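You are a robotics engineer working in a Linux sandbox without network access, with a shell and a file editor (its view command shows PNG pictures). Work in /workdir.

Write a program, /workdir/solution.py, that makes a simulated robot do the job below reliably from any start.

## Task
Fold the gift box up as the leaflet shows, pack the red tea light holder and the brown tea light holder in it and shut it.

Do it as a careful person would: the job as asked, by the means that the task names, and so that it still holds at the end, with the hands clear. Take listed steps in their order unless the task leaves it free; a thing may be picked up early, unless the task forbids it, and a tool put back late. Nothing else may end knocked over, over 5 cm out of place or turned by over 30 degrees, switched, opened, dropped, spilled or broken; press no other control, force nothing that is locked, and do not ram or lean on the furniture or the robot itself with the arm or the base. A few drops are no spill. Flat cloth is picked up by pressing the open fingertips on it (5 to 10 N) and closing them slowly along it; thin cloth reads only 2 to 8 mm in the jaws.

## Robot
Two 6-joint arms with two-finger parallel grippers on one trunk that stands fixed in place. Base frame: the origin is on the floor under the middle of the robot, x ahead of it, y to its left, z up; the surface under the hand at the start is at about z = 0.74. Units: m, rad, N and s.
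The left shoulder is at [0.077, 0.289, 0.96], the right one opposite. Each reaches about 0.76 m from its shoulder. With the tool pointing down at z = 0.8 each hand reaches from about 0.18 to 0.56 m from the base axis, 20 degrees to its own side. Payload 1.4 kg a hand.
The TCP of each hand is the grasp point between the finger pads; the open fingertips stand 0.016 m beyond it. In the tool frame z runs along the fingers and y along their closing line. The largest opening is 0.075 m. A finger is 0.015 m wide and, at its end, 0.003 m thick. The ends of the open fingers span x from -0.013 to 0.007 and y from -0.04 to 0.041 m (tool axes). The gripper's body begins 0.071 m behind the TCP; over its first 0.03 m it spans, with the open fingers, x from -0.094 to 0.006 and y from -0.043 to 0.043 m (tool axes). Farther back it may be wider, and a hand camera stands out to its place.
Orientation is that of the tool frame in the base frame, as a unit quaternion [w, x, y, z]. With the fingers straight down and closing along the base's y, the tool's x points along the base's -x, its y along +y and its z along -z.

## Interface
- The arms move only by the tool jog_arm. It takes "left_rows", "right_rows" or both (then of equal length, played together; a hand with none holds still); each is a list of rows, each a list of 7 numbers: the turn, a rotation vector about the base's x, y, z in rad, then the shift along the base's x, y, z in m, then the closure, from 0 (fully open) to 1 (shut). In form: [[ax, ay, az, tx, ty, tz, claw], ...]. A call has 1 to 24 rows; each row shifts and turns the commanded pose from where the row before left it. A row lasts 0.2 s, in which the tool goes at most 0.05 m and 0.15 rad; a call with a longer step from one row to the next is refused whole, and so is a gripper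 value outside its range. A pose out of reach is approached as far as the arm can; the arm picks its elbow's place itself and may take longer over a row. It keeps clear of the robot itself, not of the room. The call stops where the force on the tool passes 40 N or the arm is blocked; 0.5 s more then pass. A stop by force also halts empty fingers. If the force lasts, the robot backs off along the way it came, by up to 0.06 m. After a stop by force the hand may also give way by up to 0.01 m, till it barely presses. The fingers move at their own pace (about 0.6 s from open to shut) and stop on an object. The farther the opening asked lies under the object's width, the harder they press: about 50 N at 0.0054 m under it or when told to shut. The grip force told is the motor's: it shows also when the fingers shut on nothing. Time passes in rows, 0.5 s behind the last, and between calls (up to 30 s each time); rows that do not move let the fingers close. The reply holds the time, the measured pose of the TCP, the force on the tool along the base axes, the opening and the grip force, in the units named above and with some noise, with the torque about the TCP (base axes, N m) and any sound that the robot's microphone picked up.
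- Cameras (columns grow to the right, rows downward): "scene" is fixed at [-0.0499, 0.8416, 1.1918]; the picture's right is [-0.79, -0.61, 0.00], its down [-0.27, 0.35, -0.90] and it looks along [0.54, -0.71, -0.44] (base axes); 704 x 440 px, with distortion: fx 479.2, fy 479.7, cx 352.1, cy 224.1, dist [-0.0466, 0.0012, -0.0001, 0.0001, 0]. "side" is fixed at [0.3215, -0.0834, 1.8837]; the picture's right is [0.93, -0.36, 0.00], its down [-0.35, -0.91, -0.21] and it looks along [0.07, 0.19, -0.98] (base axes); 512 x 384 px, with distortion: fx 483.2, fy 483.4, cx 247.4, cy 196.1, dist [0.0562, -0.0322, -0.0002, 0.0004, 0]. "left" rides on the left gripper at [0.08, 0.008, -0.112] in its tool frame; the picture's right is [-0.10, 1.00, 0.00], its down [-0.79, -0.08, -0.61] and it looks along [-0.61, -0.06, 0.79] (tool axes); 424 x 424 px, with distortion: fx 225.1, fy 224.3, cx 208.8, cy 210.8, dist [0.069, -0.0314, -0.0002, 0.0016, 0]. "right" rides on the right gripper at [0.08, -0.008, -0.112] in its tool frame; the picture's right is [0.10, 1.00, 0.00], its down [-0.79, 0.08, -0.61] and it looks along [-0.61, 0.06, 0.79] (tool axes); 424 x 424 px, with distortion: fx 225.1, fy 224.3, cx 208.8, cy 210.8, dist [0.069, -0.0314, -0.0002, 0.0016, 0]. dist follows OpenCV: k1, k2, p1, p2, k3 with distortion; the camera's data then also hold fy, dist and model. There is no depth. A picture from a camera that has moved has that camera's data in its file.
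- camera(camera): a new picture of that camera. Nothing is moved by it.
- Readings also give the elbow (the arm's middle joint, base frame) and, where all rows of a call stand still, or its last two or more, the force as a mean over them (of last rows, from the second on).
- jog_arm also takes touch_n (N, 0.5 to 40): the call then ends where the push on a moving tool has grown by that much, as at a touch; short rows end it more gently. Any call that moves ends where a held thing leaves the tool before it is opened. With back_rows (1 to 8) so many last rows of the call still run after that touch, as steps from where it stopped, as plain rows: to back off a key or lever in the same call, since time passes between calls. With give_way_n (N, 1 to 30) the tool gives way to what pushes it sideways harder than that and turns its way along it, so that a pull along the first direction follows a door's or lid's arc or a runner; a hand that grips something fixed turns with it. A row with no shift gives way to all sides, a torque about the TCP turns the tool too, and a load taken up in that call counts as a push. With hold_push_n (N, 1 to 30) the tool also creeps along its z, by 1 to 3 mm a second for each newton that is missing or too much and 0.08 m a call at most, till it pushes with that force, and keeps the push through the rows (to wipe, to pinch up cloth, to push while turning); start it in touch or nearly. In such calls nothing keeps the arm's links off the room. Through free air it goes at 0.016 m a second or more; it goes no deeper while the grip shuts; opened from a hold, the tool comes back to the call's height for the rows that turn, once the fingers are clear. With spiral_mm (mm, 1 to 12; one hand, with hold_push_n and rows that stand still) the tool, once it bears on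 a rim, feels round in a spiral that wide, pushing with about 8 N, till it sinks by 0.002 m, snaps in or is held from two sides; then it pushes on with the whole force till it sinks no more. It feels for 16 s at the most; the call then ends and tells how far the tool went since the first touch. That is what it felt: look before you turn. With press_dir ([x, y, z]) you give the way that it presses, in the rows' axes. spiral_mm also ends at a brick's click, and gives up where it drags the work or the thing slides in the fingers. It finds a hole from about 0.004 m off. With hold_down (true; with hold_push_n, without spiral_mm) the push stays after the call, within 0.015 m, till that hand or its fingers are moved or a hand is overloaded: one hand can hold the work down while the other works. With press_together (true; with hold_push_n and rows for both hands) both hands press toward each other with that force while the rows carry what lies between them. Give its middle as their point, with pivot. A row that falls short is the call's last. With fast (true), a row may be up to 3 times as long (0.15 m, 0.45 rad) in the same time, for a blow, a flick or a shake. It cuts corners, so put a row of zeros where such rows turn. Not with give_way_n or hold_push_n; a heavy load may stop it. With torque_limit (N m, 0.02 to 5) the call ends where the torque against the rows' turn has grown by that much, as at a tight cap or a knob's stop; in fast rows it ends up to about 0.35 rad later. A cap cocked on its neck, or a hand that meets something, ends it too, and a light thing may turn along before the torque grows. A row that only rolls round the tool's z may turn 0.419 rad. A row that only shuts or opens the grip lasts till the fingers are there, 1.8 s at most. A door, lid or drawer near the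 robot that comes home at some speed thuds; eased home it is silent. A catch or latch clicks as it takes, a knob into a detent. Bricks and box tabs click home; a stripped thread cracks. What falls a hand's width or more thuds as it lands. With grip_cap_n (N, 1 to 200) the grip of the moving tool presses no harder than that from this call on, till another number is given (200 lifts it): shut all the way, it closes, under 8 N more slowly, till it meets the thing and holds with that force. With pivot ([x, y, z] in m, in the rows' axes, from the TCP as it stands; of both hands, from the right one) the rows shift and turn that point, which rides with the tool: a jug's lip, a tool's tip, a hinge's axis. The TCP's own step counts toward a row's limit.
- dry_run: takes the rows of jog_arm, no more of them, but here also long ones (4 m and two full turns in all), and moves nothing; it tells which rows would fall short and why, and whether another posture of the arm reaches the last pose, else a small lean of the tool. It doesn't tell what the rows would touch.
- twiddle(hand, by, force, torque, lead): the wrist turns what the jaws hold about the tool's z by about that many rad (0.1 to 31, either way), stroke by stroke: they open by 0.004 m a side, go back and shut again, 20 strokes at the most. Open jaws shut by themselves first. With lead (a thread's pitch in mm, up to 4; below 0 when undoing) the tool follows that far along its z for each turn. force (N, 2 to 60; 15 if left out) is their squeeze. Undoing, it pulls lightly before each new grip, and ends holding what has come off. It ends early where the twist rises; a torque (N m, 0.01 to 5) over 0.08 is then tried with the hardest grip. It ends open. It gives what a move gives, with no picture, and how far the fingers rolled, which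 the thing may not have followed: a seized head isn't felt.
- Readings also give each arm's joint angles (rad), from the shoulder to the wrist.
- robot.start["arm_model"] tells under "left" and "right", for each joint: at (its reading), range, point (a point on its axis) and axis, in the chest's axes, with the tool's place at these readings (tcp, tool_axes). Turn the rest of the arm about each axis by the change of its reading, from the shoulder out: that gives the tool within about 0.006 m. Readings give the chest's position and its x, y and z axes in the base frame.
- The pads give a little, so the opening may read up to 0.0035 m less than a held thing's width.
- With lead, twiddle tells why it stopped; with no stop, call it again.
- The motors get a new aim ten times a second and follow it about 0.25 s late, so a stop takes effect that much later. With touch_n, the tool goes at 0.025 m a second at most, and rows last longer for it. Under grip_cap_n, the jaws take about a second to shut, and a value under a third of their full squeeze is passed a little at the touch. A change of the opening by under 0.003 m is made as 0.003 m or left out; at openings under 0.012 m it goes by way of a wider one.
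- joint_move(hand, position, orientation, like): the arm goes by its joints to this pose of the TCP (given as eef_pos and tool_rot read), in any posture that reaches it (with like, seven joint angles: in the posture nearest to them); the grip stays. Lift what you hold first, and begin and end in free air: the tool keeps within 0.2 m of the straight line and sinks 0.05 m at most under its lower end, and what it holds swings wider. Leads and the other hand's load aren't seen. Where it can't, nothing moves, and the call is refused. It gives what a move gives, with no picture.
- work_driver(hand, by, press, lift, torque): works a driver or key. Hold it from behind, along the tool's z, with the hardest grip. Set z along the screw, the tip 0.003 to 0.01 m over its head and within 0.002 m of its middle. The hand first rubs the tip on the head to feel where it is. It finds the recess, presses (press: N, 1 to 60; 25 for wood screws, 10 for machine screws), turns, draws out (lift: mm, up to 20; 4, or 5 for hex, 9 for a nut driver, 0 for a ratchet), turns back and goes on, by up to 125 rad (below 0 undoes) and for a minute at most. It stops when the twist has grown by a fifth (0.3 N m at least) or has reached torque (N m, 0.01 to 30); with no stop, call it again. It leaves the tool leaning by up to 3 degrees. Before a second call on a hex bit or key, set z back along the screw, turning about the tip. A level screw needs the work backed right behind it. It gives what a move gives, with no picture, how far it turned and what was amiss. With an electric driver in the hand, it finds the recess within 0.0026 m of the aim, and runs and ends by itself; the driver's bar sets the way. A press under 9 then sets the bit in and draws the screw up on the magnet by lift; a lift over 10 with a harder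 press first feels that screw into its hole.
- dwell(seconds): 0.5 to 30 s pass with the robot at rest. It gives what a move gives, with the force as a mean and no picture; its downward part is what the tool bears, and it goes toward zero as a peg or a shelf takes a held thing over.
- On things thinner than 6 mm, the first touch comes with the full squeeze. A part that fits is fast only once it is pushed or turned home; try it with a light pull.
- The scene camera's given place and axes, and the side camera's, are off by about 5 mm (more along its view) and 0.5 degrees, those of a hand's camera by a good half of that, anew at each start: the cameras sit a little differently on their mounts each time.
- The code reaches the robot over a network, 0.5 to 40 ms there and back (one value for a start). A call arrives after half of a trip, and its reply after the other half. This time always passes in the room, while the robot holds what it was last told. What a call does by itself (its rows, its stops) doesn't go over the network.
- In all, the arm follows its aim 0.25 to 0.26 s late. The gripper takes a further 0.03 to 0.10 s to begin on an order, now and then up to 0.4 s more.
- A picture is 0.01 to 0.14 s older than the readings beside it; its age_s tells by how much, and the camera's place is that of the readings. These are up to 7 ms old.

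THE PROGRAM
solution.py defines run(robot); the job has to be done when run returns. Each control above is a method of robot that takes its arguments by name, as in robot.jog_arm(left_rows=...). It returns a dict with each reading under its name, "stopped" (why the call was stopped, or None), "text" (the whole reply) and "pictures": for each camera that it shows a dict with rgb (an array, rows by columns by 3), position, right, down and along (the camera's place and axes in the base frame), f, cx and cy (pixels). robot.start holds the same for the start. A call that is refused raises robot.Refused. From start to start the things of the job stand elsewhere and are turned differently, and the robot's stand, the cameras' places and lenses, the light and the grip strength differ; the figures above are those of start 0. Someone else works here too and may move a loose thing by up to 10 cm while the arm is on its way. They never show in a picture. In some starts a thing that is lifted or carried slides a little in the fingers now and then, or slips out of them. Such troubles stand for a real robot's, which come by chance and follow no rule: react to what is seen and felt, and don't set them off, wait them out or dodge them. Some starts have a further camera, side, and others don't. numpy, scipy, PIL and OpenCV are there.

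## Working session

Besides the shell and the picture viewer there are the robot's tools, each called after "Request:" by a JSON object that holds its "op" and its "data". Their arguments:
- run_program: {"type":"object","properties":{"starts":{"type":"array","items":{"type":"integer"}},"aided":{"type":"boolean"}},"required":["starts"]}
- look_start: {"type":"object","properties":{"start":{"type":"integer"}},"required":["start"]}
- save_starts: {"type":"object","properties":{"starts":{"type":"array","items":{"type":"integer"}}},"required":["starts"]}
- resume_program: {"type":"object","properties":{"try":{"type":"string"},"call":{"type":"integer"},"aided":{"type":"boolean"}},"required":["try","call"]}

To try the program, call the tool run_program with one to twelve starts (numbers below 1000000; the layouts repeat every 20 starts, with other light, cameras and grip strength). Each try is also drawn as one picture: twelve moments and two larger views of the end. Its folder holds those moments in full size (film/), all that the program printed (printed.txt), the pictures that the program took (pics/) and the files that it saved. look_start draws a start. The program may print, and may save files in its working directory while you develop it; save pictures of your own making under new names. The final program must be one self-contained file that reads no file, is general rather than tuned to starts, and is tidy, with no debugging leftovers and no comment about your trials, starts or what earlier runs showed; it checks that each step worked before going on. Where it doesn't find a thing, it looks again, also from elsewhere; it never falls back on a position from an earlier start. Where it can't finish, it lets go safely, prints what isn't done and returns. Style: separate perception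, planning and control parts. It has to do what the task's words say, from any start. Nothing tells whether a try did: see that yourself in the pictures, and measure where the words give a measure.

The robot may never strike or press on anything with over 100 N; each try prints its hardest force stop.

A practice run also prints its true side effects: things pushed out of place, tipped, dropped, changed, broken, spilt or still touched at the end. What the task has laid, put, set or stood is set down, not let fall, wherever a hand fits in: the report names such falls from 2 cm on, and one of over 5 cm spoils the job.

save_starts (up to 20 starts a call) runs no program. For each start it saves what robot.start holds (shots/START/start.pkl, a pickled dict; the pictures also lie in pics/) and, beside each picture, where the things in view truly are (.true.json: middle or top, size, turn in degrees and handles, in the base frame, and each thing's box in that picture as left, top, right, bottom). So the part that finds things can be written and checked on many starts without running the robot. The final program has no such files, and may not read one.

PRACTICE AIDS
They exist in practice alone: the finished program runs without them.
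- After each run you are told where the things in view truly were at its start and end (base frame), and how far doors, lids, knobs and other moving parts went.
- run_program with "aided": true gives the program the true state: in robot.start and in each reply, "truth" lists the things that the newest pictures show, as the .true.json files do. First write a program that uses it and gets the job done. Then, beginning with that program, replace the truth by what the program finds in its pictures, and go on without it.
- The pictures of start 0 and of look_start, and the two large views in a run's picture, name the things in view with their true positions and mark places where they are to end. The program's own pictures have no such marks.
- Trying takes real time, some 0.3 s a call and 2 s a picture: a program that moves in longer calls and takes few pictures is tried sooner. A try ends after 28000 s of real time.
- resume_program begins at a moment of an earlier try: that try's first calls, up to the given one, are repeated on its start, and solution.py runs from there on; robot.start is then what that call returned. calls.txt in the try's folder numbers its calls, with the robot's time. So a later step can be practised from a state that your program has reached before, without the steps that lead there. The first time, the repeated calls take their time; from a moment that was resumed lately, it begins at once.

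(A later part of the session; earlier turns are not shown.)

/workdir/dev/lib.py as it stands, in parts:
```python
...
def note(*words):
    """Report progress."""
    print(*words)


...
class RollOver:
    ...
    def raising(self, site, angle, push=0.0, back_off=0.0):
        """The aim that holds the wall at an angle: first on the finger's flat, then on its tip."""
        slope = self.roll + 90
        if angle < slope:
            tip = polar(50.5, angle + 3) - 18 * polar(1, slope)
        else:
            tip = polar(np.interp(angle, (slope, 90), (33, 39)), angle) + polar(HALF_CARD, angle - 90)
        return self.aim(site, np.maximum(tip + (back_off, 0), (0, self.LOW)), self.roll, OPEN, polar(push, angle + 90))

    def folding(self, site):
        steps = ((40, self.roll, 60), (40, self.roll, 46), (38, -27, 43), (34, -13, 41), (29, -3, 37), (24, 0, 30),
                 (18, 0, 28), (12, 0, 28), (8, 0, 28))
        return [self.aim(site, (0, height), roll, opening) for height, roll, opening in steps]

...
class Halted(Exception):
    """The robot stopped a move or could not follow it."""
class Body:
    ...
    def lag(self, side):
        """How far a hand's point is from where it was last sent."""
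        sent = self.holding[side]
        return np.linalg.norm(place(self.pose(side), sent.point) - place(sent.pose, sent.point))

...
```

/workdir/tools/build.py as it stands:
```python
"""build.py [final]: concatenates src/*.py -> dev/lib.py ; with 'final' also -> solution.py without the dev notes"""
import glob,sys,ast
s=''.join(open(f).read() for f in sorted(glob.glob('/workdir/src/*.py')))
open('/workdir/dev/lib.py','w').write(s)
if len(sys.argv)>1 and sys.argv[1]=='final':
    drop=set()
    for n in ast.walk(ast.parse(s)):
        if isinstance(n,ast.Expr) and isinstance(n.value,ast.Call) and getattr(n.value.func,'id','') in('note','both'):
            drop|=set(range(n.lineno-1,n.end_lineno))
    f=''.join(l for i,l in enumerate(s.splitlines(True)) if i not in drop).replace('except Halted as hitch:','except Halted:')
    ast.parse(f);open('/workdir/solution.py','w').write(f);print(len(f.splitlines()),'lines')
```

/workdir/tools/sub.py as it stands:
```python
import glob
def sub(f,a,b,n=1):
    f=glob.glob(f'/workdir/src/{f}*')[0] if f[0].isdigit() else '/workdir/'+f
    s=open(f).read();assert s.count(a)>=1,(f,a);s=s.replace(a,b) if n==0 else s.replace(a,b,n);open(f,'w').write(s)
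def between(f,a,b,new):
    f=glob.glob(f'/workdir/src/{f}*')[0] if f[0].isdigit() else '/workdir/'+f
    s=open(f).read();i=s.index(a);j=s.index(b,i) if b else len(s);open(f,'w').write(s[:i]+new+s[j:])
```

```bash
cd /workdir && sed -n 292,362p src/70_job.py; cat src/60_control.py
```

```text
        goal = brentq(lambda a: rest_angle(a, hold) - (low + high) / 2, 0, 200)
        spots = [(x, y, abs(y) / 1200) for x in (-50, 0, 50) for y in (-105, -45, 45, 105, 180)]

        def attempt():
            nonlocal goal
            plan = self.arrange(lambda: (twist_options(self.planner, name, goal), pin_options(self.planner, spots, 9)))
            twist = plan.work.choice
            self.take_up(plan)
            self.twist(plan.side, twist, hold * (twist.limit == goal))
            self.unpin(other(plan.side))
            self.review(name)
            if twist.limit == goal:
                goal += np.clip(((low + high) / 2 - tracker.angle(name)) / 0.7, 0, 12)

        def done():
            return self.measure(name) >= low

        self.persist(done, attempt, 6)

    def crease_top(self, side, fold):
        """Lift the front wall by the inner wall, clamp that together with the wall top and turn both over."""
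        body, tracker, site = self.body, self.tracker, self.site("front wall")
        wall, bend = tracker.angle("front wall"), self.bend("wall top")
        clear, touching = fold.approach(site, wall, bend)
        body.settle(side, clear.backed(30))
        body.settle(side, clear, 8)
        note("start")
        for _ in range(2):
            body.servo({side: touching}, 4, 5)
        note("under")
        tracker.expect_angle("front wall", 22, 8)
        tracker.loosen(3, 1, ["wall top", "inner wall"], 6)
        for angle in np.linspace(wall, 55 if wall < 10 else fold.PINCH, 6)[1:]:
            body.servo({side: fold.lifting(site, angle, bend + 10)}, 11, 5)
        note("lifted")
        body.wait(8)
        roll = fold.clamping_roll(bend)
        for depth in (-36, -22, -8, 2, 2, 2):
            body.servo({side: fold.clamping(site, fold.PINCH, roll, 24, depth)}, 6)
            note("in", depth)
        body.move(side, [fold.clamping(site, fold.PINCH, roll, 0)] * 7, grip=50)
        note("clamped")
        self.check_grip(side)
        self.unpin(other(side))
        body.park(other(side))
        self.guesses = [FRONT_CREASED, {}]
        tracker.loosen(6, 2, ["wall top"], 20)
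        body.move(side, fold.creasing(site, bend), 12, slips=2)
        note("turned")
        body.wait(30)
        free = fold.clamping(site, 20, 0, 30, -2)
        body.move(side, [fold.clamping(site, 20, 0, 0, -2)], 12)
        note("back")
        body.glide(side, [free, free, free, free.backed(70)], 12)

    def roll_over(self, side, fold):
        """Hold the front wall up and fold the inner wall down behind the ears until its tabs click home."""
        body, tracker = self.body, self.tracker
        site, start = self.site("front wall"), tracker.angle("front wall")
        first = fold.raising(site, start, back_off=10)
        body.settle(side, first.backed(45))
        body.settle(side, first, 8)
        note("start")
        tracker.expect_angle("front wall", 45, 15)
        tracker.loosen(3, 1, ["wall top", "inner wall"], 8)
        for angle in [*np.linspace(start, 93, 7)[1:], 93]:
            body.servo({side: fold.raising(site, angle)}, 10, 4)
            note("raised", angle)
        for aim in fold.folding(site):
            body.servo({side: aim}, 11, 4, grip=12)
            note("fold")


# ======================================================================================
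# Control
# ======================================================================================

class Halted(Exception):
    """The robot stopped a move or could not follow it."""


class Body:
    """Moves the arms to aims and takes pictures, keeping the tracker in step."""

    def __init__(self, robot):
        self.robot, self.reply = robot, robot.start
        self.arms = {side: Arm(robot.start["arm_model"][side], robot.start["chest position"]) for side in SIDES}
        self.tracker = Tracker(self.arms)
        self.planner = Planner(self.tracker)
        self.command = {side: self.read_pose(side) for side in SIDES}
        self.wanted_opening = {side: OPEN for side in SIDES}
        self.mount_shifts = {side: [] for side in SIDES}
        self.table_colours = {side: [] for side in SIDES}
        self.lenses = {}
        self.holding = {}
        self.clicks = 0

    def read_pose(self, side):
        w, x, y, z = self.reply[side + "_tool_rot"]
        return frame(Rotation.from_quat([x, y, z, w]).as_matrix(), 1000 * np.array(self.reply[side + "_eef_pos"]))

    def reading(self, side):
        """The joint angles as read, less what the links give under the present load."""
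        q, aimed = self.arms[side].solve(np.array([self.read_pose(side), self.command[side]]))
        if np.isnan(q).any():
            return np.array(self.reply[side + "_joint angles"])[Arm.JOINTS]
        return q - Arm.FLEX * np.nan_to_num(aimed - q)

    def opening(self, side):
        return 1000 * self.reply[side + "_gripper_width"]

    def pose(self, side):
        return self.tracker.hand_pose(side, self.reading(side))

    def here(self, side):
        return Aim(self.pose(side), self.wanted_opening[side])

    def force(self, side, point):
        """The force that a point of the tool exerts, judged by how far the joints trail their aim."""
        arm, q = self.arms[side], self.reading(side)
        torque = Arm.STIFFNESS * (arm.solve(self.command[side]) - q) / (1 + Arm.FLEX)
        weight = 1 / np.array([0.4, 0.7, 0.5, 0.06, 0.06, 0.08])
        leverage = arm.leverage(q, place(arm.pose(q), point))
        return np.linalg.lstsq(leverage * weight[:, None], np.nan_to_num(torque) * weight, rcond=None)[0]

    def lag(self, side):
        """How far a hand's point is from where it was last sent."""
        sent = self.holding[side]
        return np.linalg.norm(place(self.pose(side), sent.point) - place(sent.pose, sent.point))

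    def _rows(self, paths, step):
        """Rows that take each hand through its aims, in step with the other hand.

        Also gives the commanded poses before and after the rows, and the aim that each row is heading for.
        """
        goals = {side: self.arms[side].pose(self.planner.joints(side, aims)[1]) for side, aims in paths.items()}
        if np.isnan(list(goals.values())).any():
            raise Halted("an aim is out of reach")
        rows, commands, heading_for = {side: [] for side in paths}, {side: [self.command[side]] for side in paths}, []
        for k in range(len(next(iter(paths.values())))):
            ways = {side: way_between(commands[side][-1], goals[side][k]) for side in paths}
            count = 1 + int(max(max(np.linalg.norm(way[:3]) / 0.14, np.linalg.norm(way[3:]) / step)
                                for way in ways.values()))
            heading_for += [k] * count
            for side, aims in paths.items():
                start, opening = commands[side][-1], aims[k - 1].opening if k else self.wanted_opening[side]
                for share in np.arange(1, count + 1) / count:
                    closure = np.clip(1 - (opening + share * (aims[k].opening - opening)) / OPEN, 0, 1)
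                    rows[side].append(np.r_[ways[side] / np.repeat([count, 1000 * count], 3), closure].tolist())
                    commands[side].append(blend(start, goals[side][k], share))
        return rows, commands, heading_for

    def _fall_short(self, last_rows, report):
        """Work out where the commands stand after a row, given by its two ends, was not followed to its end."""
        short = 1000 * float((re.findall(r"short by ([\d.]+) m", report) or [0])[0])
        for side, (start, end) in last_rows.items():
            self.command[side] = blend(end, start, min(short / (np.linalg.norm(end[:3, 3] - start[:3, 3]) + 0.1), 1))

    def move_together(self, paths, step=8.0, grip=None, slips=0):
        """Take hands through their aims, by at most `step` a row, with the grip limited to `grip` newtons.

        Card that folds between the jaws feels like a thing slipping out; so many `slips` are passed over.
        """
        rows, commands, heading_for = self._rows(paths, step)
        options = {} if grip is None else {"grip_cap_n": grip}
        for first in range(0, len(heading_for), 24):
            self.reply = self.robot.jog_arm(**{side + "_rows": rows[side][first:first + 24] for side in rows}, **options)
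            self.clicks += self.reply.get("heard", "").count("click")
            trouble = self.reply["stopped"] or next((v for k, v in self.reply.items() if "reach" in k), "")
            row = min(first + int((re.findall(r"row (\d+)", trouble) or [24])[0]), len(heading_for)) - 1
            for side in paths:
                self.command[side], self.wanted_opening[side] = commands[side][row + 1], OPEN * (1 - rows[side][row][6])
            if self.reply["stopped"]:
                self.command = {side: self.read_pose(side) for side in SIDES}
            elif trouble:
                self._fall_short({side: commands[side][row:row + 2] for side in paths}, trouble)
            if slips and "left the tool" in trouble:
                note("slip", row)
                for side in set(self.holding) - set(paths):
                    self.move(side, [self.holding[side]])
                return self.move_together({side: aims[heading_for[row]:] for side, aims in paths.items()},
                                          step, grip, slips - 1)
            if trouble:
                raise Halted(trouble)
        self.holding.update({side: aims[-1] for side, aims in paths.items()})

    def move(self, side, aims, step=8.0, grip=None, slips=0):
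        self.move_together({side: aims}, step, grip, slips)

    def servo(self, aims, limit, step=6.0, grip=None):
        """Go to an aim with each hand, leading it by what it now trails, up to about `limit` newtons."""
        paths = {}
        for side, aim in aims.items():
            arm, reading = self.arms[side], self.reading(side)
            most = limit * np.linalg.norm(arm.leverage(reading, place(arm.pose(reading), aim.point)), axis=1)
            lead = np.clip(arm.solve(self.command[side]) - reading, -most / Arm.STIFFNESS, most / Arm.STIFFNESS)
            pose = self.tracker.hand_pose(side, self.tracker.joints_for(side, aim.pose)[1] + lead)
            paths[side] = [Aim(pose, aim.opening, point=aim.point)]
        self.move_together(paths, step, grip, slips=5)

    def glide(self, side, aims, step=20.0):
        """Move through free air; the next move then starts from where the hand has truly come to rest."""
        try:
            self.move(side, aims, step)
        except Halted:
            self.planner.missed[side].append(aims[-1].pose)
            raise
        self.command[side] = self.read_pose(side)
        del self.holding[side]

    def settle(self, side, aim, step=20.0):
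        """Go through free air to an aim and correct what the joints' friction leaves."""
        for _ in range(3):
            self.glide(side, [aim], step)
            if np.linalg.norm(place(self.pose(side), aim.point) - place(aim.pose, aim.point)) < 2.0:
                break

    def rise(self, side, ahead=0.0, height=75.0):
        """Lift a hand until its fingertips are that high above the table, first going so far away from the trunk."""
        here = self.here(side).moved(frame(origin=X * ahead))
        lowest = carry(here.pose, fingertip(np.array([-1, 1]), self.opening(side)))[:, 2].min()
        if ahead or lowest < TABLE + height - 8:
            self.glide(side, [here.raised(4)] * (ahead > 0) + [here.raised(max(TABLE + height - lowest, 4))])

    def _route(self, side, aim):
        second, arm = other(side), self.arms[other(side)]
        joints = np.array([self.reading(second), arm.solve(self.command[second])])
        spheres = arm.spheres(np.where(np.isnan(joints), joints[0], joints), self.opening(second))
        opening = max(aim.opening, self.opening(side))
        return self.planner.route(side, self.reading(side), aim, opening, spheres.reshape(-1, 3))

    def travel(self, side, aim, make_way=True):
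        """Go through free air to an aim, if need be after sending the other arm out of the way."""
        for attempt in range(3):
            try:
                self.rise(side, 15 * attempt)
                route, room = self._route(side, aim)
                if make_way and (room < 0.6 or attempt):
                    self.park(other(side))
                    route, room = self._route(side, aim)
                if room > 0:
                    return self.glide(side, route, 45.0)
            except Halted:
                pass
        raise Halted("no free way")

    def wait(self, seconds):
        for part in np.diff(np.r_[0:seconds:30, seconds]):
            self.reply = self.robot.dwell(seconds=float(part))

    def place_view(self, view):
        """Give a view the best pose now known for it."""
        if self.mount_shifts[view.side]:
            view.mount = frame(origin=np.median(self.mount_shifts[view.side], 0)) @ view.given_mount
        view.pose = self.tracker.camera_pose(view)

    def view(self, side):
        """A new picture from a hand's camera."""
        picture, second = self.robot.camera(camera=side)["pictures"][side], other(side)
        view = HandView(picture, side, self.reading(side), self.read_pose(side))
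        shifts, colours = self.mount_shifts[side], self.table_colours[side]
        if self.opening(side) > OPEN - 0.5 and len(shifts) < 7 and self.pose(side)[2, 3] > TABLE + 50:
            shifts += [shift for shift in [mount_shift(view)] if shift is not None]
        self.place_view(view)
        view.hide_own_hand(self.opening(side))
        if side not in self.lenses:
            self.lenses[side] = deepcopy(view)
        true = self.reading(second) + self.tracker.state[Tracker.OFFSETS[second]]
        view.hide_spheres(self.arms[second].spheres(true, self.opening(second)), SPHERE_RADII)
        if len(colours) < 5:
            colours.append(view.table_colour())
        view.classify(np.median(colours, 0))
        return view

    def view_of(self, target, sides=SIDES, **where):
        """A picture of a point of the table from above."""
        options = self.planner.rate_card_room(viewing_options(np.array(target, float), **where), spare=2)
        plan = self.planner.choose(options, sides=sides)
        if plan.side is None:
            raise Halted("no place to look from")
        self.travel(plan.side, plan.work.aims[0])
        return self.view(plan.side)

    def park(self, side):
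        way = 1 if side == "left" else -1
        aim = tip_aim(np.eye(4), (235, way * 520, 925), spin(Z, way * 55 + 90) @ attitude(1), OPEN)
        if np.linalg.norm(aim.pose[:3, 3] - self.pose(side)[:3, 3]) > 30:
            self.travel(side, aim, make_way=False)

    def back_out(self, side):
        """Move a hand a little way up and back along its fingers, by plain steps that need no plan."""
        row = [0.0, 0.0, 0.0, *(0.005 * (Z - self.read_pose(side)[:3, 2])), 1 - self.wanted_opening[side] / OPEN]
        self.reply = self.robot.jog_arm(**{side + "_rows": [row] * 3})
        self.command[side] = self.read_pose(side)

    def let_go(self, side):
        """Ease a hand off whatever it touches, open it a little and lift it clear."""
        for attempt in range(5):
            try:
                loose = Aim(self.pose(side), min(max(self.opening(side) + 12, self.wanted_opening[side]), OPEN))
                self.glide(side, [loose] * 4 + [loose.backed(12)] * (attempt == 0), 8)
                self.rise(side, 10 * attempt)
                return self.glide(side, [Aim(self.pose(side), OPEN)] * 3)
            except Halted:
                self.back_out(side)
```

```bash
cd /workdir && cat tools/g; cat dev/harness.py; cat dev/whole.py; ls; ls runs 2>/dev/null | tail -15
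```

```text
#!/bin/bash
# g [RUN] : front-wall log from the start on, sides and ears hidden while near 90
W=${W:-110} /workdir/tools/f $1 | sed -n '/plan/p;/ start /,$p' | sed -E 's/ (L|R|LF|RF)(8[0-9]|9[0-2])\b//g; s/ LB=[^ ]*//; s/\[ +/[/g; s/ +/ /g; s/\.[0-9]([] ])/\1/g' | uniq | head -${N:-60}
"""dev wrapper: logs calls, truth, overlays; checkpoints for resume"""
import pickle,time,traceback,os,sys
from viz import *
import lib
np.set_printoptions(precision=1,suppress=True,linewidth=200)
class Rec:
    def __init__(s,robot,n=0):
        s.robot=robot;s.start=robot.start;s.Refused=robot.Refused;s.n=n;s.truth={};s.box=None;s.extra=[];s.seen(robot.start)
    def seen(s,r):
        s.fresh=tangles(r.get('truth'));s.truth.update(s.fresh)
        for t in r.get('truth') or []:
            if t['name']=='gift box': s.box=(round(t['centre'][0]*1000),round(t['centre'][1]*1000),round(t['centre'][2]*1000)-741,t['yaw'],t['tilt'])
        std={'stopped','text','clock','truth','pictures','chest position','chest axes','taken','arm_model'}
        s.extra+=[(s.n,k,v) for k,v in r.items() if k not in std and not k.startswith(('left_','right_')) and 'joints allow' not in k and 'head pan' not in k]
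    def __getattr__(s,name):
        f=getattr(s.robot,name)
        def g(**k):
            s.n+=1;r=f(**k);s.seen(r);return r
        return g
class H:
    job=None;rec=None;out=None;last='left';looks=[];verbose=False;cheat=False
def p(*a): print(*a,file=H.out,flush=True)
def fmt(a): return f'{a:.1f}' if isinstance(a,(float,np.floating)) else str(a.round(1)) if isinstance(a,np.ndarray) else str(a)
def status():
    b=H.job.body;s=H.last;T=b.tracker;pt=getattr(H,'pt',fingertip(0,0.))
    M=inverse(T.box)@b.pose(s);F=T.box[:3,:3].T@b.force(s,pt);ex=H.rec.extra;H.rec.extra=[]
    return f"{s[0]} {fmt(place(M,pt))} F{F.round().astype(int)} f{np.linalg.norm(b.reply[s+'_wrist_force']):.0f} w{b.opening(s):.0f} g{b.reply[s+'_grasp_force']:.0f} | "+' '.join(f'{SH[k]}{v:.0f}'+'?'*(k not in H.rec.fresh) for k,v in H.rec.truth.items() if abs(v)>1.5 and (H.watch is None or SH[k] in H.watch))+(f' {ex}'[:150] if ex and 'stops so far' not in str(ex) and 'stopped' not in str(ex) else '')
H.watch=None
def note(*w): p(H.rec.n,*map(fmt,w),'|',status())
lib.note=note
_move=Body.move_together
def move(self,paths,*a,**k):
    H.last=list(paths)[-1];H.pt=paths[H.last][-1].point;H.pts={**getattr(H,'pts',{}),**{s:v[-1].point for s,v in paths.items()}}
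    self.__dict__.setdefault('clicks',0)
    try:_move(self,paths,*a,**k)
    except Halted as e: note('HALT',e);raise
    if H.verbose: note('.')
Body.move_together=move
_obs=Tracker.observe
def observe(self,view,search=0.):
    side,reading=view.side,view.reading
    before=(self.state.copy(),self.covariance.copy(),dict(self.correction));h0=inverse(self.box)@self.hand_pose(side,reading);vague=list(self.unsure)
    if H.cheat:
        for n,v in H.rec.fresh.items(): self.expect_angle(n,v,.5)
        if H.rec.box and np.hypot(*(self.state[:2]-H.rec.box[:2]))>28: search=max(search,50)
    ok=_obs(self,view,search);h1=inverse(self.box)@self.hand_pose(side,reading);H.last=side
    cv2.imwrite(f'look{H.rec.n:03d}.jpg',overlay(view,self.panel_poses()))
    tr=H.rec.truth
    H.looks.append((H.rec.n,side,view.data,np.packbits(view.usable),reading,view.mount,before,dict(tr),H.rec.box,search,np.median(H.job.body.table_colours[side],0),set(H.rec.fresh)))
    e=np.r_[self.state[:2],np.degrees(self.state[2])]-np.array(H.rec.box or (0,)*5)[[0,1,3]]
    p(H.rec.n,'  look',side[0],f'q{self.quality:.2f}/{overlap(view,self.panel_poses()):.2f} j{(h1[:3,3]-h0[:3,3]).round().astype(int)}',' '.join(f'{SH[n]}={self.angle(n):.0f}{"~"*(n in self.unsure)}({tr.get(n,np.nan):.0f}{"?"*(n not in H.rec.fresh)})' for n in BLANK.names[1:] if n in vague or n in self.unsure or (n in H.rec.fresh and abs(self.angle(n)-tr[n])>4)),'err',e.round().astype(int))
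    return ok
Tracker.observe=observe
def mark(tag):
    b=H.job.body;r=b.robot;b.robot=None;rep=b.reply;b.reply={k:v for k,v in rep.items() if k!='pictures'}
    b.tracker.recent=[];pickle.dump((H.job,H.rec.n,H.rec.truth),open(f'ck{H.rec.n}.pkl','wb'));b.robot=r;b.reply=rep
    p(H.rec.n,'=== MARK',tag,'t',round(rep['clock']),' '.join(f'{SH[k]}{v:.0f}' for k,v in H.rec.truth.items() if abs(v)>1.5),H.rec.box)
def begin(robot,ck=None):
    H.out=open('out.txt','w');H.rec=Rec(robot)
    if ck:
        H.job,H.rec.n,tr=pickle.load(open('/workdir/runs/'+ck,'rb'));H.job.body.robot=H.rec;H.job.body.__dict__.setdefault('holding',{});H.job.body.tracker.__dict__.setdefault('unsure',{});H.job.body.tracker.recent=[];H.job.__dict__.setdefault('guesses',[{}]);H.job.__dict__.setdefault('rolled',False);H.job.planner.__dict__.setdefault('missed',{'left':[],'right':[]});H.rec.truth={**tr,**H.rec.truth}
    else: H.job=Job(H.rec)
    return H.job
def guarded(f):
    def run(robot):
        t=time.time()
        try: f(robot)
        except BaseException: p(traceback.format_exc()[-1500:])
        import resource;p('wall',round(time.time()-t),'MB',resource.getrusage(resource.RUSAGE_SELF).ru_maxrss//1000,'clock',H.job.body.reply['clock'],'n',H.rec.n)
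        pickle.dump(H.looks,open('looks.pkl','wb'))
    return run
def snap(cam='scene'): 
    r=H.rec.camera(camera=cam);cv2.imwrite(f'snap{H.rec.n:03d}.jpg',r['pictures'][cam]['rgb'][...,::-1])
def both(*w):
    b=H.job.body;T=b.tracker;x,y,_,yaw,tilt=H.rec.box;B=frame(spin(Z,yaw),(x,y,741.5));o=[]
    for s in SIDES:
        pt=H.pts.get(s,fingertip(0,0.));o.append(f"{s[0]}{place(inverse(B)@b.pose(s),pt).round().astype(int)} F{(B[:3,:3].T@b.force(s,pt)).round().astype(int)} w{b.opening(s):.0f}")
    p(H.rec.n,*map(fmt,w),*o,' '.join(f'{SH[k]}{v:.0f}'+'?'*(k not in H.rec.fresh) for k,v in H.rec.truth.items() if SH[k] in 'B D LW RW P'.split()),H.rec.box)
lib.both=both
TAGS='survey S1 S2 T E1 E2 E3 E4 R W1 W2 P B H1 H2 D'.split()+['x']*9
def drive(robot,ck=None,first=None,last=None):
    j=ck if isinstance(ck,Job) else begin(robot,ck);on=first is None
    try:
        for tag,(_,step) in zip(TAGS,j.steps()):
            on=on or tag==first
            if not on: continue
            step();mark(tag)
            if tag==last: break
    except (Unfinished,Halted) as e: p('UNFINISHED',e);mark('fail')
    snap()
    return j
import sys;sys.path.insert(0,'/workdir/dev')
from harness import *
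@guarded
def run(robot):
    H.cheat=False
    drive(robot)
dev
pics
runs
shots
solution.py
src
src_050
src_067
src_068
src_069
src_087
start0
tools
view
092_start40
093_start58
094_start54
095_start41
095_start42
095_start45
095_start46
095_start47
095_start49
095_start51
095_start52
095_start53
095_start55
095_start60
095_start74
```

```bash
cd /workdir && for s in 42 41 46 47; do echo == $s; W=120 N=200 tools/g 095_start$s | grep -E "raised 93|fold|squeezed|eased|plan" | head -18; done
```

```text
== 42
20 plan left 1 Stroke(length=47.9, flip=1, pitch=0, along=0, roll=38, press=20, grip=13) None | r [5 -665 279.
64 plan left 0 Stroke(length=47.9, flip=-1, pitch=12, along=50, roll=38, press=20, grip=13) None | l [49 -33 133.
139 plan left 1 Stroke(length=47.9, flip=-1, pitch=0, along=0, roll=38, press=20, grip=13) None | l [12. -22. 131.5
220 plan left 0 Stroke(length=52.0, flip=-1, pitch=-12, along=0, roll=38, press=20, grip=9) None | l [-80 27 146.
264 plan right 0 Twist(name='near front ear', flip=-1, pitch=0, limit=140.71884152352033) [54. 180. 1] | l [-20
299 plan right 0 Twist(name='far front ear', flip=1, pitch=0, limit=140.71884152352033) [54. 180. 1] | l [-19. 
338 plan left 0 Twist(name='near back ear', flip=-1, pitch=0, limit=140.71884152352033) [54. -105. 1] | l [
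361 plan left 0 Twist(name='far back ear', flip=1, pitch=0, limit=140.71884152352033) [54. -105. 1] | l [-32.
397 plan right 0 RollOver(flip=-1, pitch=-12, along=-13, roll=-42, turn=40) [-31. 20. 1] | l [-29 -33 127.6
438 plan right 0 RollOver(flip=-1, pitch=0, along=0, roll=-42, turn=0.0) [0. 54 4. ] | r [1 -93. 141] w75 
454 raised 93 | r [-1 -82 40] F[2 4 2] w75 g0 | F86 T66 I9
455 raised 93 | r [3. -79 42] F[2 4 2] w75 g0 | F89 RF94 T64 LF94 I9
456 fold | r [10 -78 47] F[1 3 1] w61 g1 | F91 RF95 T63 LF95 I9
457 fold | r [11 -74 52] F[0 3 0] w47 g0 | F91 RF94 T63 LF95 I9
458 fold | r [11 -72 53] F[-2 2 -4] w43 g0 | F91 RF94 T63 LF95 I9
459 fold | r [11 -73 53] F[-3 1 -10] w40 g0 | F90 RF94 T69 LF94 I9
460 fold | r [11 -84 52] F[-4 1 -17] w37 g0 | F76 T91 I12
461 fold | r [11 -85 52] F[-4 2 -19] w31 g3 | F75 T94 I12
== 41
20 plan left 0 Stroke(length=47.9, flip=1, pitch=-12, along=25, roll=38, press=20, grip=13) None | r [-301 -575 2
36 plan left 0 Stroke(length=47.9, flip=1, pitch=0, along=50, roll=38, press=20, grip=13) None | l [42 54 127]
110 plan left 0 Stroke(length=47.9, flip=-1, pitch=12, along=50, roll=32, press=20, grip=13) None | l [28 -32 132
188 plan right 0 Stroke(length=52.0, flip=-1, pitch=-12, along=0, roll=38, press=20, grip=9) None | l [4 49 126
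217 plan right 0 Twist(name='near front ear', flip=-1, pitch=12, limit=140.71884152352033) [47 179 2] | l [2
252 plan right 0 Twist(name='far front ear', flip=1, pitch=0, limit=140.71884152352033) [50. 184. 1] | l [43.8
305 plan left 0 Twist(name='near back ear', flip=-1, pitch=0, limit=140.71884152352033) [4. -105. 1] | l [4
330 plan left 0 Twist(name='far back ear', flip=1, pitch=0, limit=140.71884152352033) [4. -105. 1] | l [-33.
368 plan right 0 RollOver(flip=-1, pitch=0, along=-25, roll=-36, turn=40) [4. 40. 1] | l [9. -23 131. ] w74
457 plan right 0 RollOver(flip=-1, pitch=12, along=0, roll=-42, turn=0.0) [-0. 54 4. ] | l [0 -17 130] w74
475 raised 93 | r [-0 -81 40] F[2 3 3] w75 g1 | F88 T60 I9
476 raised 93 | r [0 -81. 41] F[2 3 2] w75 g1 | F88 T60 I9
477 fold | r [2 -78 45] F[1 3 1] w63 g1 | F91 RF94 T60 LF94 I9
478 fold | r [4 -79 43] F[1 3 1] w45 g1 | F91 RF94 T60 LF94 I9
479 fold | r [3 -78 41] F[0 2 -1] w45 g0 | F91 RF94 T61 LF94 I10
480 fold | r [2 -78 38] F[-1 1 -2] w42 g0 | F91 RF95 T80 LF95 I14
481 fold | r [1 -78 32] F[-1 0 -5] w39 g1 | F91 RF94 T96 LF94 I19
484 fold | r [1 -80 30] F[-2 0 -8] w29 g2 | F90 T98 I34
== 46
20 plan left 0 Stroke(length=47.9, flip=-1, pitch=0, along=25, roll=38, press=20, grip=13) None | r [-344 -612 26
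106 plan left 0 Stroke(length=47.9, flip=1, pitch=-12, along=25, roll=38, press=20, grip=13) None | l [-76. 28 146
202 plan left 0 Stroke(length=52.0, flip=-1, pitch=-12, along=0, roll=38, press=20, grip=9) None | l [54 -42 143.
229 plan right 0 Twist(name='near front ear', flip=-1, pitch=-12, limit=140.71884152352033) [4. 105. 1] | l [-
266 plan right 0 Twist(name='far front ear', flip=1, pitch=0, limit=105) [0. 109. 1] | l [26 -33 127] w
339 plan right 0 Twist(name='far front ear', flip=1, pitch=12, limit=140.71884152352033) [-50. 109. 1] | l [29.
366 plan left 0 Twist(name='near back ear', flip=-1, pitch=0, limit=140.71884152352033) [54. -105. 1] | l [5
391 plan left 0 Twist(name='far back ear', flip=1, pitch=0, limit=140.71884152352033) [54. -105. 1] | l [-65.
430 plan right 0 RollOver(flip=-1, pitch=-12, along=-13, roll=-42, turn=40) [4. 20. 1] | l [45 -48 133] w
475 plan right 0 RollOver(flip=-1, pitch=12, along=-20, roll=-42, turn=0.0) [-0. 54 4. ] | r [-100 -109 172.3
490 raised 93 | r [-21 -83 41] F[1 4 3] w75 g1 | F84 T69 I6
491 raised 93 | r [-21 -80 41] F[1 4 3] w75 g0 | LF94 F88 T66 I6
492 fold | r [-18 -80 44] F[1 5 1] w62 g3 | LF96 F91 T65 I6 RF94
493 fold | r [-18 -80 45] F[1 5 1] w48 g2 | LF96 F91 T65 I6 RF95
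494 fold | r [-18 -80 44] F[0 4 -2] w43 g2 | LF96 F91 T65 I6 RF96
495 fold | r [-18 -80 43. ] F[0 4 -5] w40 g1 | LF97 F91 T76 I12 RF96
496 fold | r [-19. -80 34] F[-1 3 -6] w38 g2 | LF94 F91 T96 I18 RF94
497 fold | r [-19 -79 33] F[-1 3 -9] w32 g8 | LF93 F91 T99 I24 RF93
== 47
20 plan left 0 Stroke(length=47.9, flip=1, pitch=12, along=0, roll=24, press=20, grip=13) None | r [-37 -656 265
36 plan left 0 Stroke(length=47.9, flip=1, pitch=24, along=25, roll=32, press=20, grip=13) None | l [15. 30 123.7
51 plan left 0 Stroke(length=47.9, flip=1, pitch=12, along=0, roll=24, press=20, grip=13) None | l [109 6 134]
67 plan left 0 Stroke(length=47.9, flip=1, pitch=12, along=0, roll=24, press=20, grip=13) None | l [110 5 136]
82 plan left 0 Stroke(length=47.9, flip=1, pitch=12, along=0, roll=24, press=20, grip=13) None | l [106 5. 137]
98 plan left 0 Stroke(length=47.9, flip=1, pitch=12, along=0, roll=24, press=20, grip=13) None | l [107 6. 139. ]
121 plan left 0 Stroke(length=47.9, flip=1, pitch=0, along=0, roll=32, press=20, grip=13) None | l [33. -52 128]
212 plan left 0 Stroke(length=47.9, flip=-1, pitch=0, along=0, roll=38, press=20, grip=13) None | l [37. -0 120.9
297 plan right 0 Stroke(length=52.0, flip=-1, pitch=-12, along=-15, roll=38, press=20, grip=9) None | l [-3 3 1
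314 plan right 0 Twist(name='near front ear', flip=-1, pitch=0, limit=140.71884152352033) [4. 180. 1] | r [10
352 plan right 0 Twist(name='far front ear', flip=1, pitch=0, limit=140.71884152352033) [54. 180. 1] | l [16.1
387 plan left 0 Twist(name='near back ear', flip=1, pitch=0, limit=75) [50. -102 2] | l [15 4 120] 
410 plan left 0 Twist(name='near back ear', flip=-1, pitch=0, limit=105) [-46. -105. 1] | l [-87 47 140.8
433 plan left 0 Twist(name='near back ear', flip=-1, pitch=0, limit=140.71884152352033) [-46. -105. 1] | l [-3
470 plan left 0 Twist(name='far back ear', flip=1, pitch=0, limit=140.71884152352033) [54. -105. 1] | l [-33.
492 plan left 0 Twist(name='far back ear', flip=1, pitch=0, limit=140.71884152352033) [-46. -105. 1] | l [-1.
526 plan right 0 RollOver(flip=-1, pitch=-12, along=-13, roll=-42, turn=40) [4. 20. 1] | l [-23 -32 133] w
570 plan right 0 RollOver(flip=-1, pitch=12, along=-20, roll=-42, turn=0.0) [-0. 54 4. ] | r [1 -77 134] w
```

```bash
cd /workdir && for s in 42 41 46 47 49 51 53 55 60 74 45; do echo == $s; W=120 N=400 tools/g 095_start$s | grep -E "fold|squeezed" | awk '{print $2, $5,$6,$7}' | tr -d '[]' | awk '{printf "%s%s/%s ", ($1=="squeezed"?"S":""), $3,$4}' | cut -c1-330; echo; done
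```

```text
== 42
-78/47 -74/52 -72/53 -73/53 -84/52 -85/52 -85/52 -84/52 -85/53 S-71/51 S-71/51 S-70/51 S-70/51 S-69/51 -78./44 -77/50. -75/51 -75/51 -83/52. -83/51 -82/52 -83./53. -74/53 S-71/51 S-70/51 S-69/51. S-67/50 S-67/49 -78/44 -75/50 -75/51 -76./52 -85/51 -85/51 -85/51 -85/52 -85/52 S-73/51 S-72/51 S-72/51 S-72/51. S-72/51 -77/42 -79/42

== 41
-78/45 -79/43 -78/41 -78/38 -78/32 -80/30 -79/17 -80/9 -80/5 S-75/5. 

== 46
-80/44 -80/45 -80/44 -80/43. -80/34 -79/33 -84/12 -84/10. -84/8 S-79/8 

== 47
-79/43 -80/42 -80/42. -80/45. -80./45 -82/21 -85/13. -85/10 -85/10 S-80/10 

== 49
-82/42 -83./41 -83/40 -83./41 -83./41 -81/42 -83/25. -83/4. -83/3 S-78/3 

== 51
-80/45 -80./46 -80/45 -80/41. -80/36 -79/34 -83/11 -83/10 -83/10. S-78/11 

== 53
-80/42 -80/42 -80/41. -81./41 -80/38 -84./28 -82/24 -82/12 -83/4 S-78/3 

== 55
-80/46 -79/46 -80/44 -79/41 -81/30 -82/26 -84/18 -84/13 -84/8 S-80/7 -80/42 -84/41. -83/38 -83/34 -83/30 -82/23 -82/20. -82/12. -82/8 S-78/8 

== 60
-80/44 -80/42 -81/42 -80/42 -79/42 -80/30 -86/11 -86/7 -86/5 S-82/4 

== 74
-80/44 -80/45. -80/45 -80/44. -80/34 -80/31 -82/13 -82/10 -82/9 S-77/9 

== 45
-80/43 -81/41 -81/38 -82/42 -82./44 -79/42 -85/3 -85/3. -85/3 S-80/2 S-78/2 
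```

```bash
cd /workdir && PYTHONPATH=tools python3 - <<'E'
from sub import *
sub('50',"(slope, 90), (33, 39))","(slope, 90), (33, 35))")
sub('50',"""((40, self.roll, 60), (40, self.roll, 46), (38, -27, 43), (34, -13, 41), (29, -3, 37), (24, 0, 30),""",
"""((34, self.roll, 60), (34, self.roll, 47), (34, -27, 44), (32, -13, 41), (28, -3, 37), (24, 0, 30),""")
sub('70',"""            note("fold")
""","""            note("fold")
        if body.lag(side) > 25:
            raise Halted("the jaws have not come down over the front wall")
""")
E
python3 tools/build.py && cp dev/whole.py solution.py
```

```text
(no output)
```

Request:
{"op": "run_program", "data": {"starts": [62,63,64,65,68,69,70,72,75,76,77,78], "aided": true}}

```text
start 62: the program ran to its end; ended at 2575 s after 1012 calls; force stops 1, the hardest at 40 N; side effects: none; picture: runs/096_start62/film.png
truly, at the start (base frame, m): gift box middle [0.336, 0.161, 0.741], turned -8.0 degrees; tea light holder middle [0.25, -0.086, 0.749], turned 34.0 degrees; gift box inside top [0.336, 0.163, 0.743], turned -8.0 degrees; tea light holder middle [0.476, -0.152, 0.749], turned 171.0 degrees; gift box back wall middle [0.351, 0.266, 0.741], turned to -0.0 degrees (shut 90.0, open 0.0); gift box right side middle [0.445, 0.145, 0.741], turned to 0.0 degrees (shut 90.0, open 0.0); mill foot middle [0.455, -0.458, 0.827], turned -90.0 degrees; gift box leaflet middle [0.583, 0.202, 0.887], turned -90.0 degrees; gift box front wall middle [0.321, 0.057, 0.741], turned to -0.0 degrees (shut 90.0, open 0.0); gift box right back ear middle [0.46, 0.25, 0.741], turned to 0.0 degrees (shut 90.0, open 0.0); gift box left side middle [0.226, 0.177, 0.741], turned to 0.0 degrees (shut 90.0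, open 0.0); mill barrel middle [0.44, -0.663, 0.775], turned -90.0 degrees; gift box wall top middle [0.317, 0.03, 0.741], turned to -0.0 degrees (shut 90.0, open 0.0); gift box left back ear middle [0.242, 0.282, 0.741], turned to 0.0 degrees (shut 90.0, open 0.0); gift box right front ear middle [0.43, 0.039, 0.741], turned to -0.0 degrees (shut 90.0, open 0.0); pepper mill leaflet middle [0.583, -0.458, 0.887], turned -90.0 degrees
truly, at the end (base frame, m): gift box middle [0.381, 0.037, 0.741], turned 0.0 degrees; tea light holder middle [0.34, 0.04, 0.752], turned 67.0 degrees; gift box inside top [0.381, 0.039, 0.743], turned 0.0 degrees; tea light holder middle [0.421, 0.04, 0.752], turned -125.0 degrees; gift box lid flap middle [0.379, 0.283, 0.852], turned to 69.6 degrees (shut 90.0, open 0.0); gift box left lid wing middle [0.298, 0.219, 0.804], turned to 91.5 degrees (shut 90.0, open 0.0); gift box left back ear middle [0.32, 0.121, 0.766], turned to 76.2 degrees (shut 90.0, open 0.0); gift box right lid wing middle [0.46, 0.22, 0.804], turned to 94.6 degrees (shut 90.0, open 0.0); gift box right back ear middle [0.441, 0.12, 0.766], turned to 81.4 degrees (shut 90.0, open 0.0); gift box lid middle [0.38, 0.228, 0.788], turned to 37.0 degrees (shut 90.0, open 0.0); gift box left side middle [0.295, 0.037, 0.766], turned to 89.7 degrees (shut 90.0, open 0.0); gift box wall top middle [0.382, -0.041, 0.789], turned to 93.9 degrees (shut 90.0, open 0.0); gift box back wall middle [0.381, 0.143, 0.741], turned to -0.0 degrees (shut 90.0, open 0.0); gift box right side middle [0.468, 0.038, 0.766], turned to 89.7 degrees (shut 90.0, open 0.0); gift box leaflet middle [0.583, 0.202, 0.887], turned -90.0 degrees; gift box inner wall middle [0.382, -0.037,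 0.765], turned to 85.3 degrees (shut 90.0, open 0.0)
truly, parts that move: gift box back wall turns from 90 (shut) to 0 (open) degrees: -0 at the start, -2.5 to 0.3 on the way, -0 at the end; gift box right side turns from 90 (shut) to 0 (open) degrees: 0 at the start, 0 to 146.6 on the way, 89.7 at the end; gift box front wall turns from 90 (shut) to 0 (open) degrees: -0 at the start, -0.1 to 90.7 on the way, 89.4 at the end; gift box right back ear turns from 90 (shut) to 0 (open) degrees: 0 at the start, -27.9 to 140.2 on the way, 81.4 at the end; gift box left side turns from 90 (shut) to 0 (open) degrees: 0 at the start, 0 to 151.2 on the way, 89.7 at the end; gift box wall top turns from 90 (shut) to 0 (open) degrees: -0 at the start, -0.1 to 113.6 on the way, 93.9 at the end; gift box left back ear turns from 90 (shut) to 0 (open) degrees: 0 at the start, -45.3 to 139.3 on the way, 76.2 at the end; gift box right front ear turns from 90 (shut) to 0 (open) degrees: -0 at the start, -27.9 to 140 on the way, 89.6 at the end

start 63: the program ran to its end; ended at 2545 s after 931 calls; force stops 0; side effects: none; picture: runs/096_start63/film.png
truly, at the start (base frame, m): gift box middle [0.308, -0.083, 0.741], turned -3.0 degrees; tea light holder middle [0.494, -0.187, 0.749], turned -13.0 degrees; gift box inside top [0.308, -0.081, 0.743], turned -3.0 degrees; tea light holder middle [0.284, -0.315, 0.749], turned 104.0 degrees; mill head middle [0.385, -0.393, 0.759], turned -90.0 degrees; mill collar middle [0.305, -0.488, 0.748], turned -90.0 degrees; gift box back wall middle [0.314, 0.023, 0.741], turned to -0.0 degrees (shut 90.0, open 0.0); maple band middle [0.275, -0.393, 0.746], turned -90.0 degrees; mill knob middle [0.405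, -0.488, 0.75], turned -90.0 degrees; gift box left back ear middle [0.204, 0.029, 0.741], turned to 0.0 degrees (shut 90.0, open 0.0); gift box left side middle [0.197, -0.076, 0.741], turned to 0.0 degrees (shut 90.0, open 0.0); gift box lid middle [0.32, 0.123, 0.741], turned to 0.0 degrees (shut 90.0, open 0.0); gift box right back ear middle [0.424, 0.016, 0.741], turned to 0.0 degrees (shut 90.0, open 0.0); gift box left lid wing middle [0.22, 0.133, 0.741], turned to 0.0 degrees (shut 90.0, open 0.0); gift box right side middle [0.418, -0.089, 0.741], turned to 0.0 degrees (shut 90.0, open 0.0); gift box front wall middle [0.301, -0.188, 0.741], turned to -0.0 degrees (shut 90.0, open 0.0)
truly, at the end (base frame, m): gift box middle [0.389, -0.011, 0.741], turned -1.0 degrees; gift box inside top [0.389, -0.009, 0.743], turned -1.0 degrees; tea light holder middle [0.42, -0.008, 0.752], turned -151.0 degrees; gift box lid middle [0.389, -0.004, 0.788], turned to 93.6 degrees (shut 90.0, open 0.0); gift box wall top middle [0.387, -0.089, 0.789], turned to 93.1 degrees (shut 90.0, open 0.0); gift box lid flap middle [0.388, -0.081, 0.767], turned to 86.0 degrees (shut 90.0, open 0.0); gift box inner wall middle [0.387, -0.085, 0.765], turned to 86.1 degrees (shut 90.0, open 0.0); gift box right lid wing middle [0.469, -0.008, 0.77], turned to 96.7 degrees (shut 90.0, open 0.0); gift box front wall middle [0.387, -0.092, 0.766], turned to 89.4 degrees (shut 90.0, open 0.0); gift box left lid wing middle [0.308, -0.005, 0.769], turned to 92.1 degrees (shut 90.0, open 0.0); gift box right side middle [0.475, -0.012, 0.766], turned to 89.6 degrees (shut 90.0, open 0.0); gift box right front ear middle [0.445, -0.09, 0.766], turned to 89.6 degrees (shut 90.0, open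 0.0); pyramid post middle [0.34, 0.502, 0.8], turned -90.0 degrees; gift box left side middle [0.302, -0.009, 0.766], turned to 89.5 degrees (shut 90.0, open 0.0); gift box left front ear middle [0.33, -0.088, 0.766], turned to 89.6 degrees (shut 90.0, open 0.0); gift box back wall middle [0.39, 0.072, 0.766], turned to 87.5 degrees (shut 90.0, open 0.0)
truly, parts that move: gift box back wall turns from 90 (shut) to 0 (open) degrees: -0 at the start, -0.5 to 90.5 on the way, 87.5 at the end; gift box left back ear turns from 90 (shut) to 0 (open) degrees: 0 at the start, -13.6 to 139.8 on the way, 89.4 at the end; gift box left side turns from 90 (shut) to 0 (open) degrees: 0 at the start, 0 to 141 on the way, 89.5 at the end; gift box lid turns from 90 (shut) to 0 (open) degrees: 0 at the start, -0.4 to 93.6 on the way, 93.6 at the end; gift box right back ear turns from 90 (shut) to 0 (open) degrees: 0 at the start, -33.1 to 140.4 on the way, 89.4 at the end; gift box left lid wing turns from 90 (shut) to 0 (open) degrees: 0 at the start, 0 to 154 on the way, 92.1 at the end; gift box right side turns from 90 (shut) to 0 (open) degrees: 0 at the start, 0 to 147.8 on the way, 89.6 at the end; gift box front wall turns from 90 (shut) to 0 (open) degrees: -0 at the start, -4.4 to 90.9 on the way, 89.4 at the end

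start 64: the program ran to its end; ended at 2635 s after 1001 calls; force stops 2, the hardest at 40 N; side effects: none; picture: runs/096_start64/film.png
truly, at the start (base frame, m): gift box middle [0.27, 0.182, 0.741], turned 11.0 degrees; tea light holder middle [0.357, -0.089, 0.749], turned -14.0 degrees; gift box inside top [0.27, 0.184, 0.743], turned 11.0 degrees; tea light holder middle [0.524, -0.117, 0.749], turned 139.0 degrees; gift box leaflet middle [0.533, 0.202, 0.887], turned -90.0 degrees; gift box right side middle [0.379, 0.202, 0.741], turned to 0.0 degrees (shut 90.0, open 0.0); mill collar middle [0.255, -0.338, 0.748], turned -90.0 degrees; gift box right back ear middle [0.36, 0.306, 0.741], turned to 0.0 degrees (shut 90.0, open 0.0); mill knob middle [0.355, -0.338, 0.75], turned -90.0 degrees; mill foot middle [0.405, -0.458, 0.827], turned -90.0 degrees; gift box back wall middle [0.251, 0.286, 0.741], turned to -0.0 degrees (shut 90.0, open 0.0); pepper mill leaflet middle [0.533, -0.458, 0.887], turned -90.0 degrees; mill head middle [0.335, -0.243, 0.759], turned -90.0 degrees; gift box right front ear middle [0.399, 0.097, 0.741], turned to -0.0 degrees (shut 90.0, open 0.0); gift box right lid wing middle [0.331, 0.406, 0.741], turned to 0.0 degrees (shut 90.0, open 0.0); maple band middle [0.225, -0.243, 0.746], turned -90.0 degrees
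truly, at the end (base frame, m): gift box middle [0.361, 0.078, 0.741], turned -1.0 degrees; tea light holder middle [0.318, 0.078, 0.752], turned 28.0 degrees; gift box inside top [0.361, 0.08, 0.743], turned -1.0 degrees; tea light holder middle [0.399, 0.077, 0.752], turned 135.0 degrees; gift box wall top middle [0.359, -0.001, 0.789], turned to 91.4 degrees (shut 90.0, open 0.0); gift box front wall middle [0.359, -0.004, 0.766], turned to 89.4 degrees (shut 90.0, open 0.0); gift box inner wall middle [0.359, 0.003, 0.766], turned to 87.7 degrees (shut 90.0, open 0.0); gift box right front ear middle [0.416, -0.002, 0.766], turned to 89.6 degrees (shut 90.0, open 0.0); gift box left front ear middle [0.301, 0.001, 0.766], turned to 89.6 degrees (shut 90.0, open 0.0); gift box right side middle [0.447, 0.076, 0.766], turned to 89.5 degrees (shut 90.0, open 0.0); gift box left side middle [0.274, 0.08, 0.766], turned to 89.3 degrees (shut 90.0, open 0.0); gift box right back ear middle [0.422, 0.16, 0.766], turned to 79.0 degrees (shut 90.0, open 0.0); gift box left back ear middle [0.301, 0.165, 0.766], turned to 72.7 degrees (shut 90.0, open 0.0); mill head middle [0.335, -0.243, 0.759], turned -90.0 degrees; gift box back wall middle [0.363, 0.184, 0.741], turned to -0.0 degrees (shut 90.0, open 0.0); gift box leaflet middle [0.533, 0.203, 0.887], turned -90.0 degrees
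truly, parts that move: gift box right side turns from 90 (shut) to 0 (open) degrees: 0 at the start, 0 to 146.5 on the way, 89.5 at the end; gift box right back ear turns from 90 (shut) to 0 (open) degrees: 0 at the start, -27.9 to 140.1 on the way, 79 at the end; gift box back wall turns from 90 (shut) to 0 (open) degrees: -0 at the start, -2.3 to 0.5 on the way, -0 at the end; gift box right front ear turns from 90 (shut) to 0 (open) degrees: -0 at the start, -27.9 to 139.9 on the way, 89.6 at the end; gift box right lid wing turns from 90 (shut) to 0 (open) degrees: 0 at the start, 0 to 161.5 on the way, 96.4 at the end; gift box lid turns from 90 (shut) to 0 (open) degrees: 0 at the start, -1.3 to 60.1 on the way, 32.4 at the end; gift box front wall turns from 90 (shut) to 0 (open) degrees: -0 at the start, -0.1 to 90.9 on the way, 89.4 at the end; gift box wall top turns from 90 (shut) to 0 (open) degrees: -0 at the start, -0.1 to 114.4 on the way, 91.4 at the end

start 65: the program ran to its end; ended at 2070 s after 760 calls; force stops 0; side effects: none; picture: runs/096_start65/film.png
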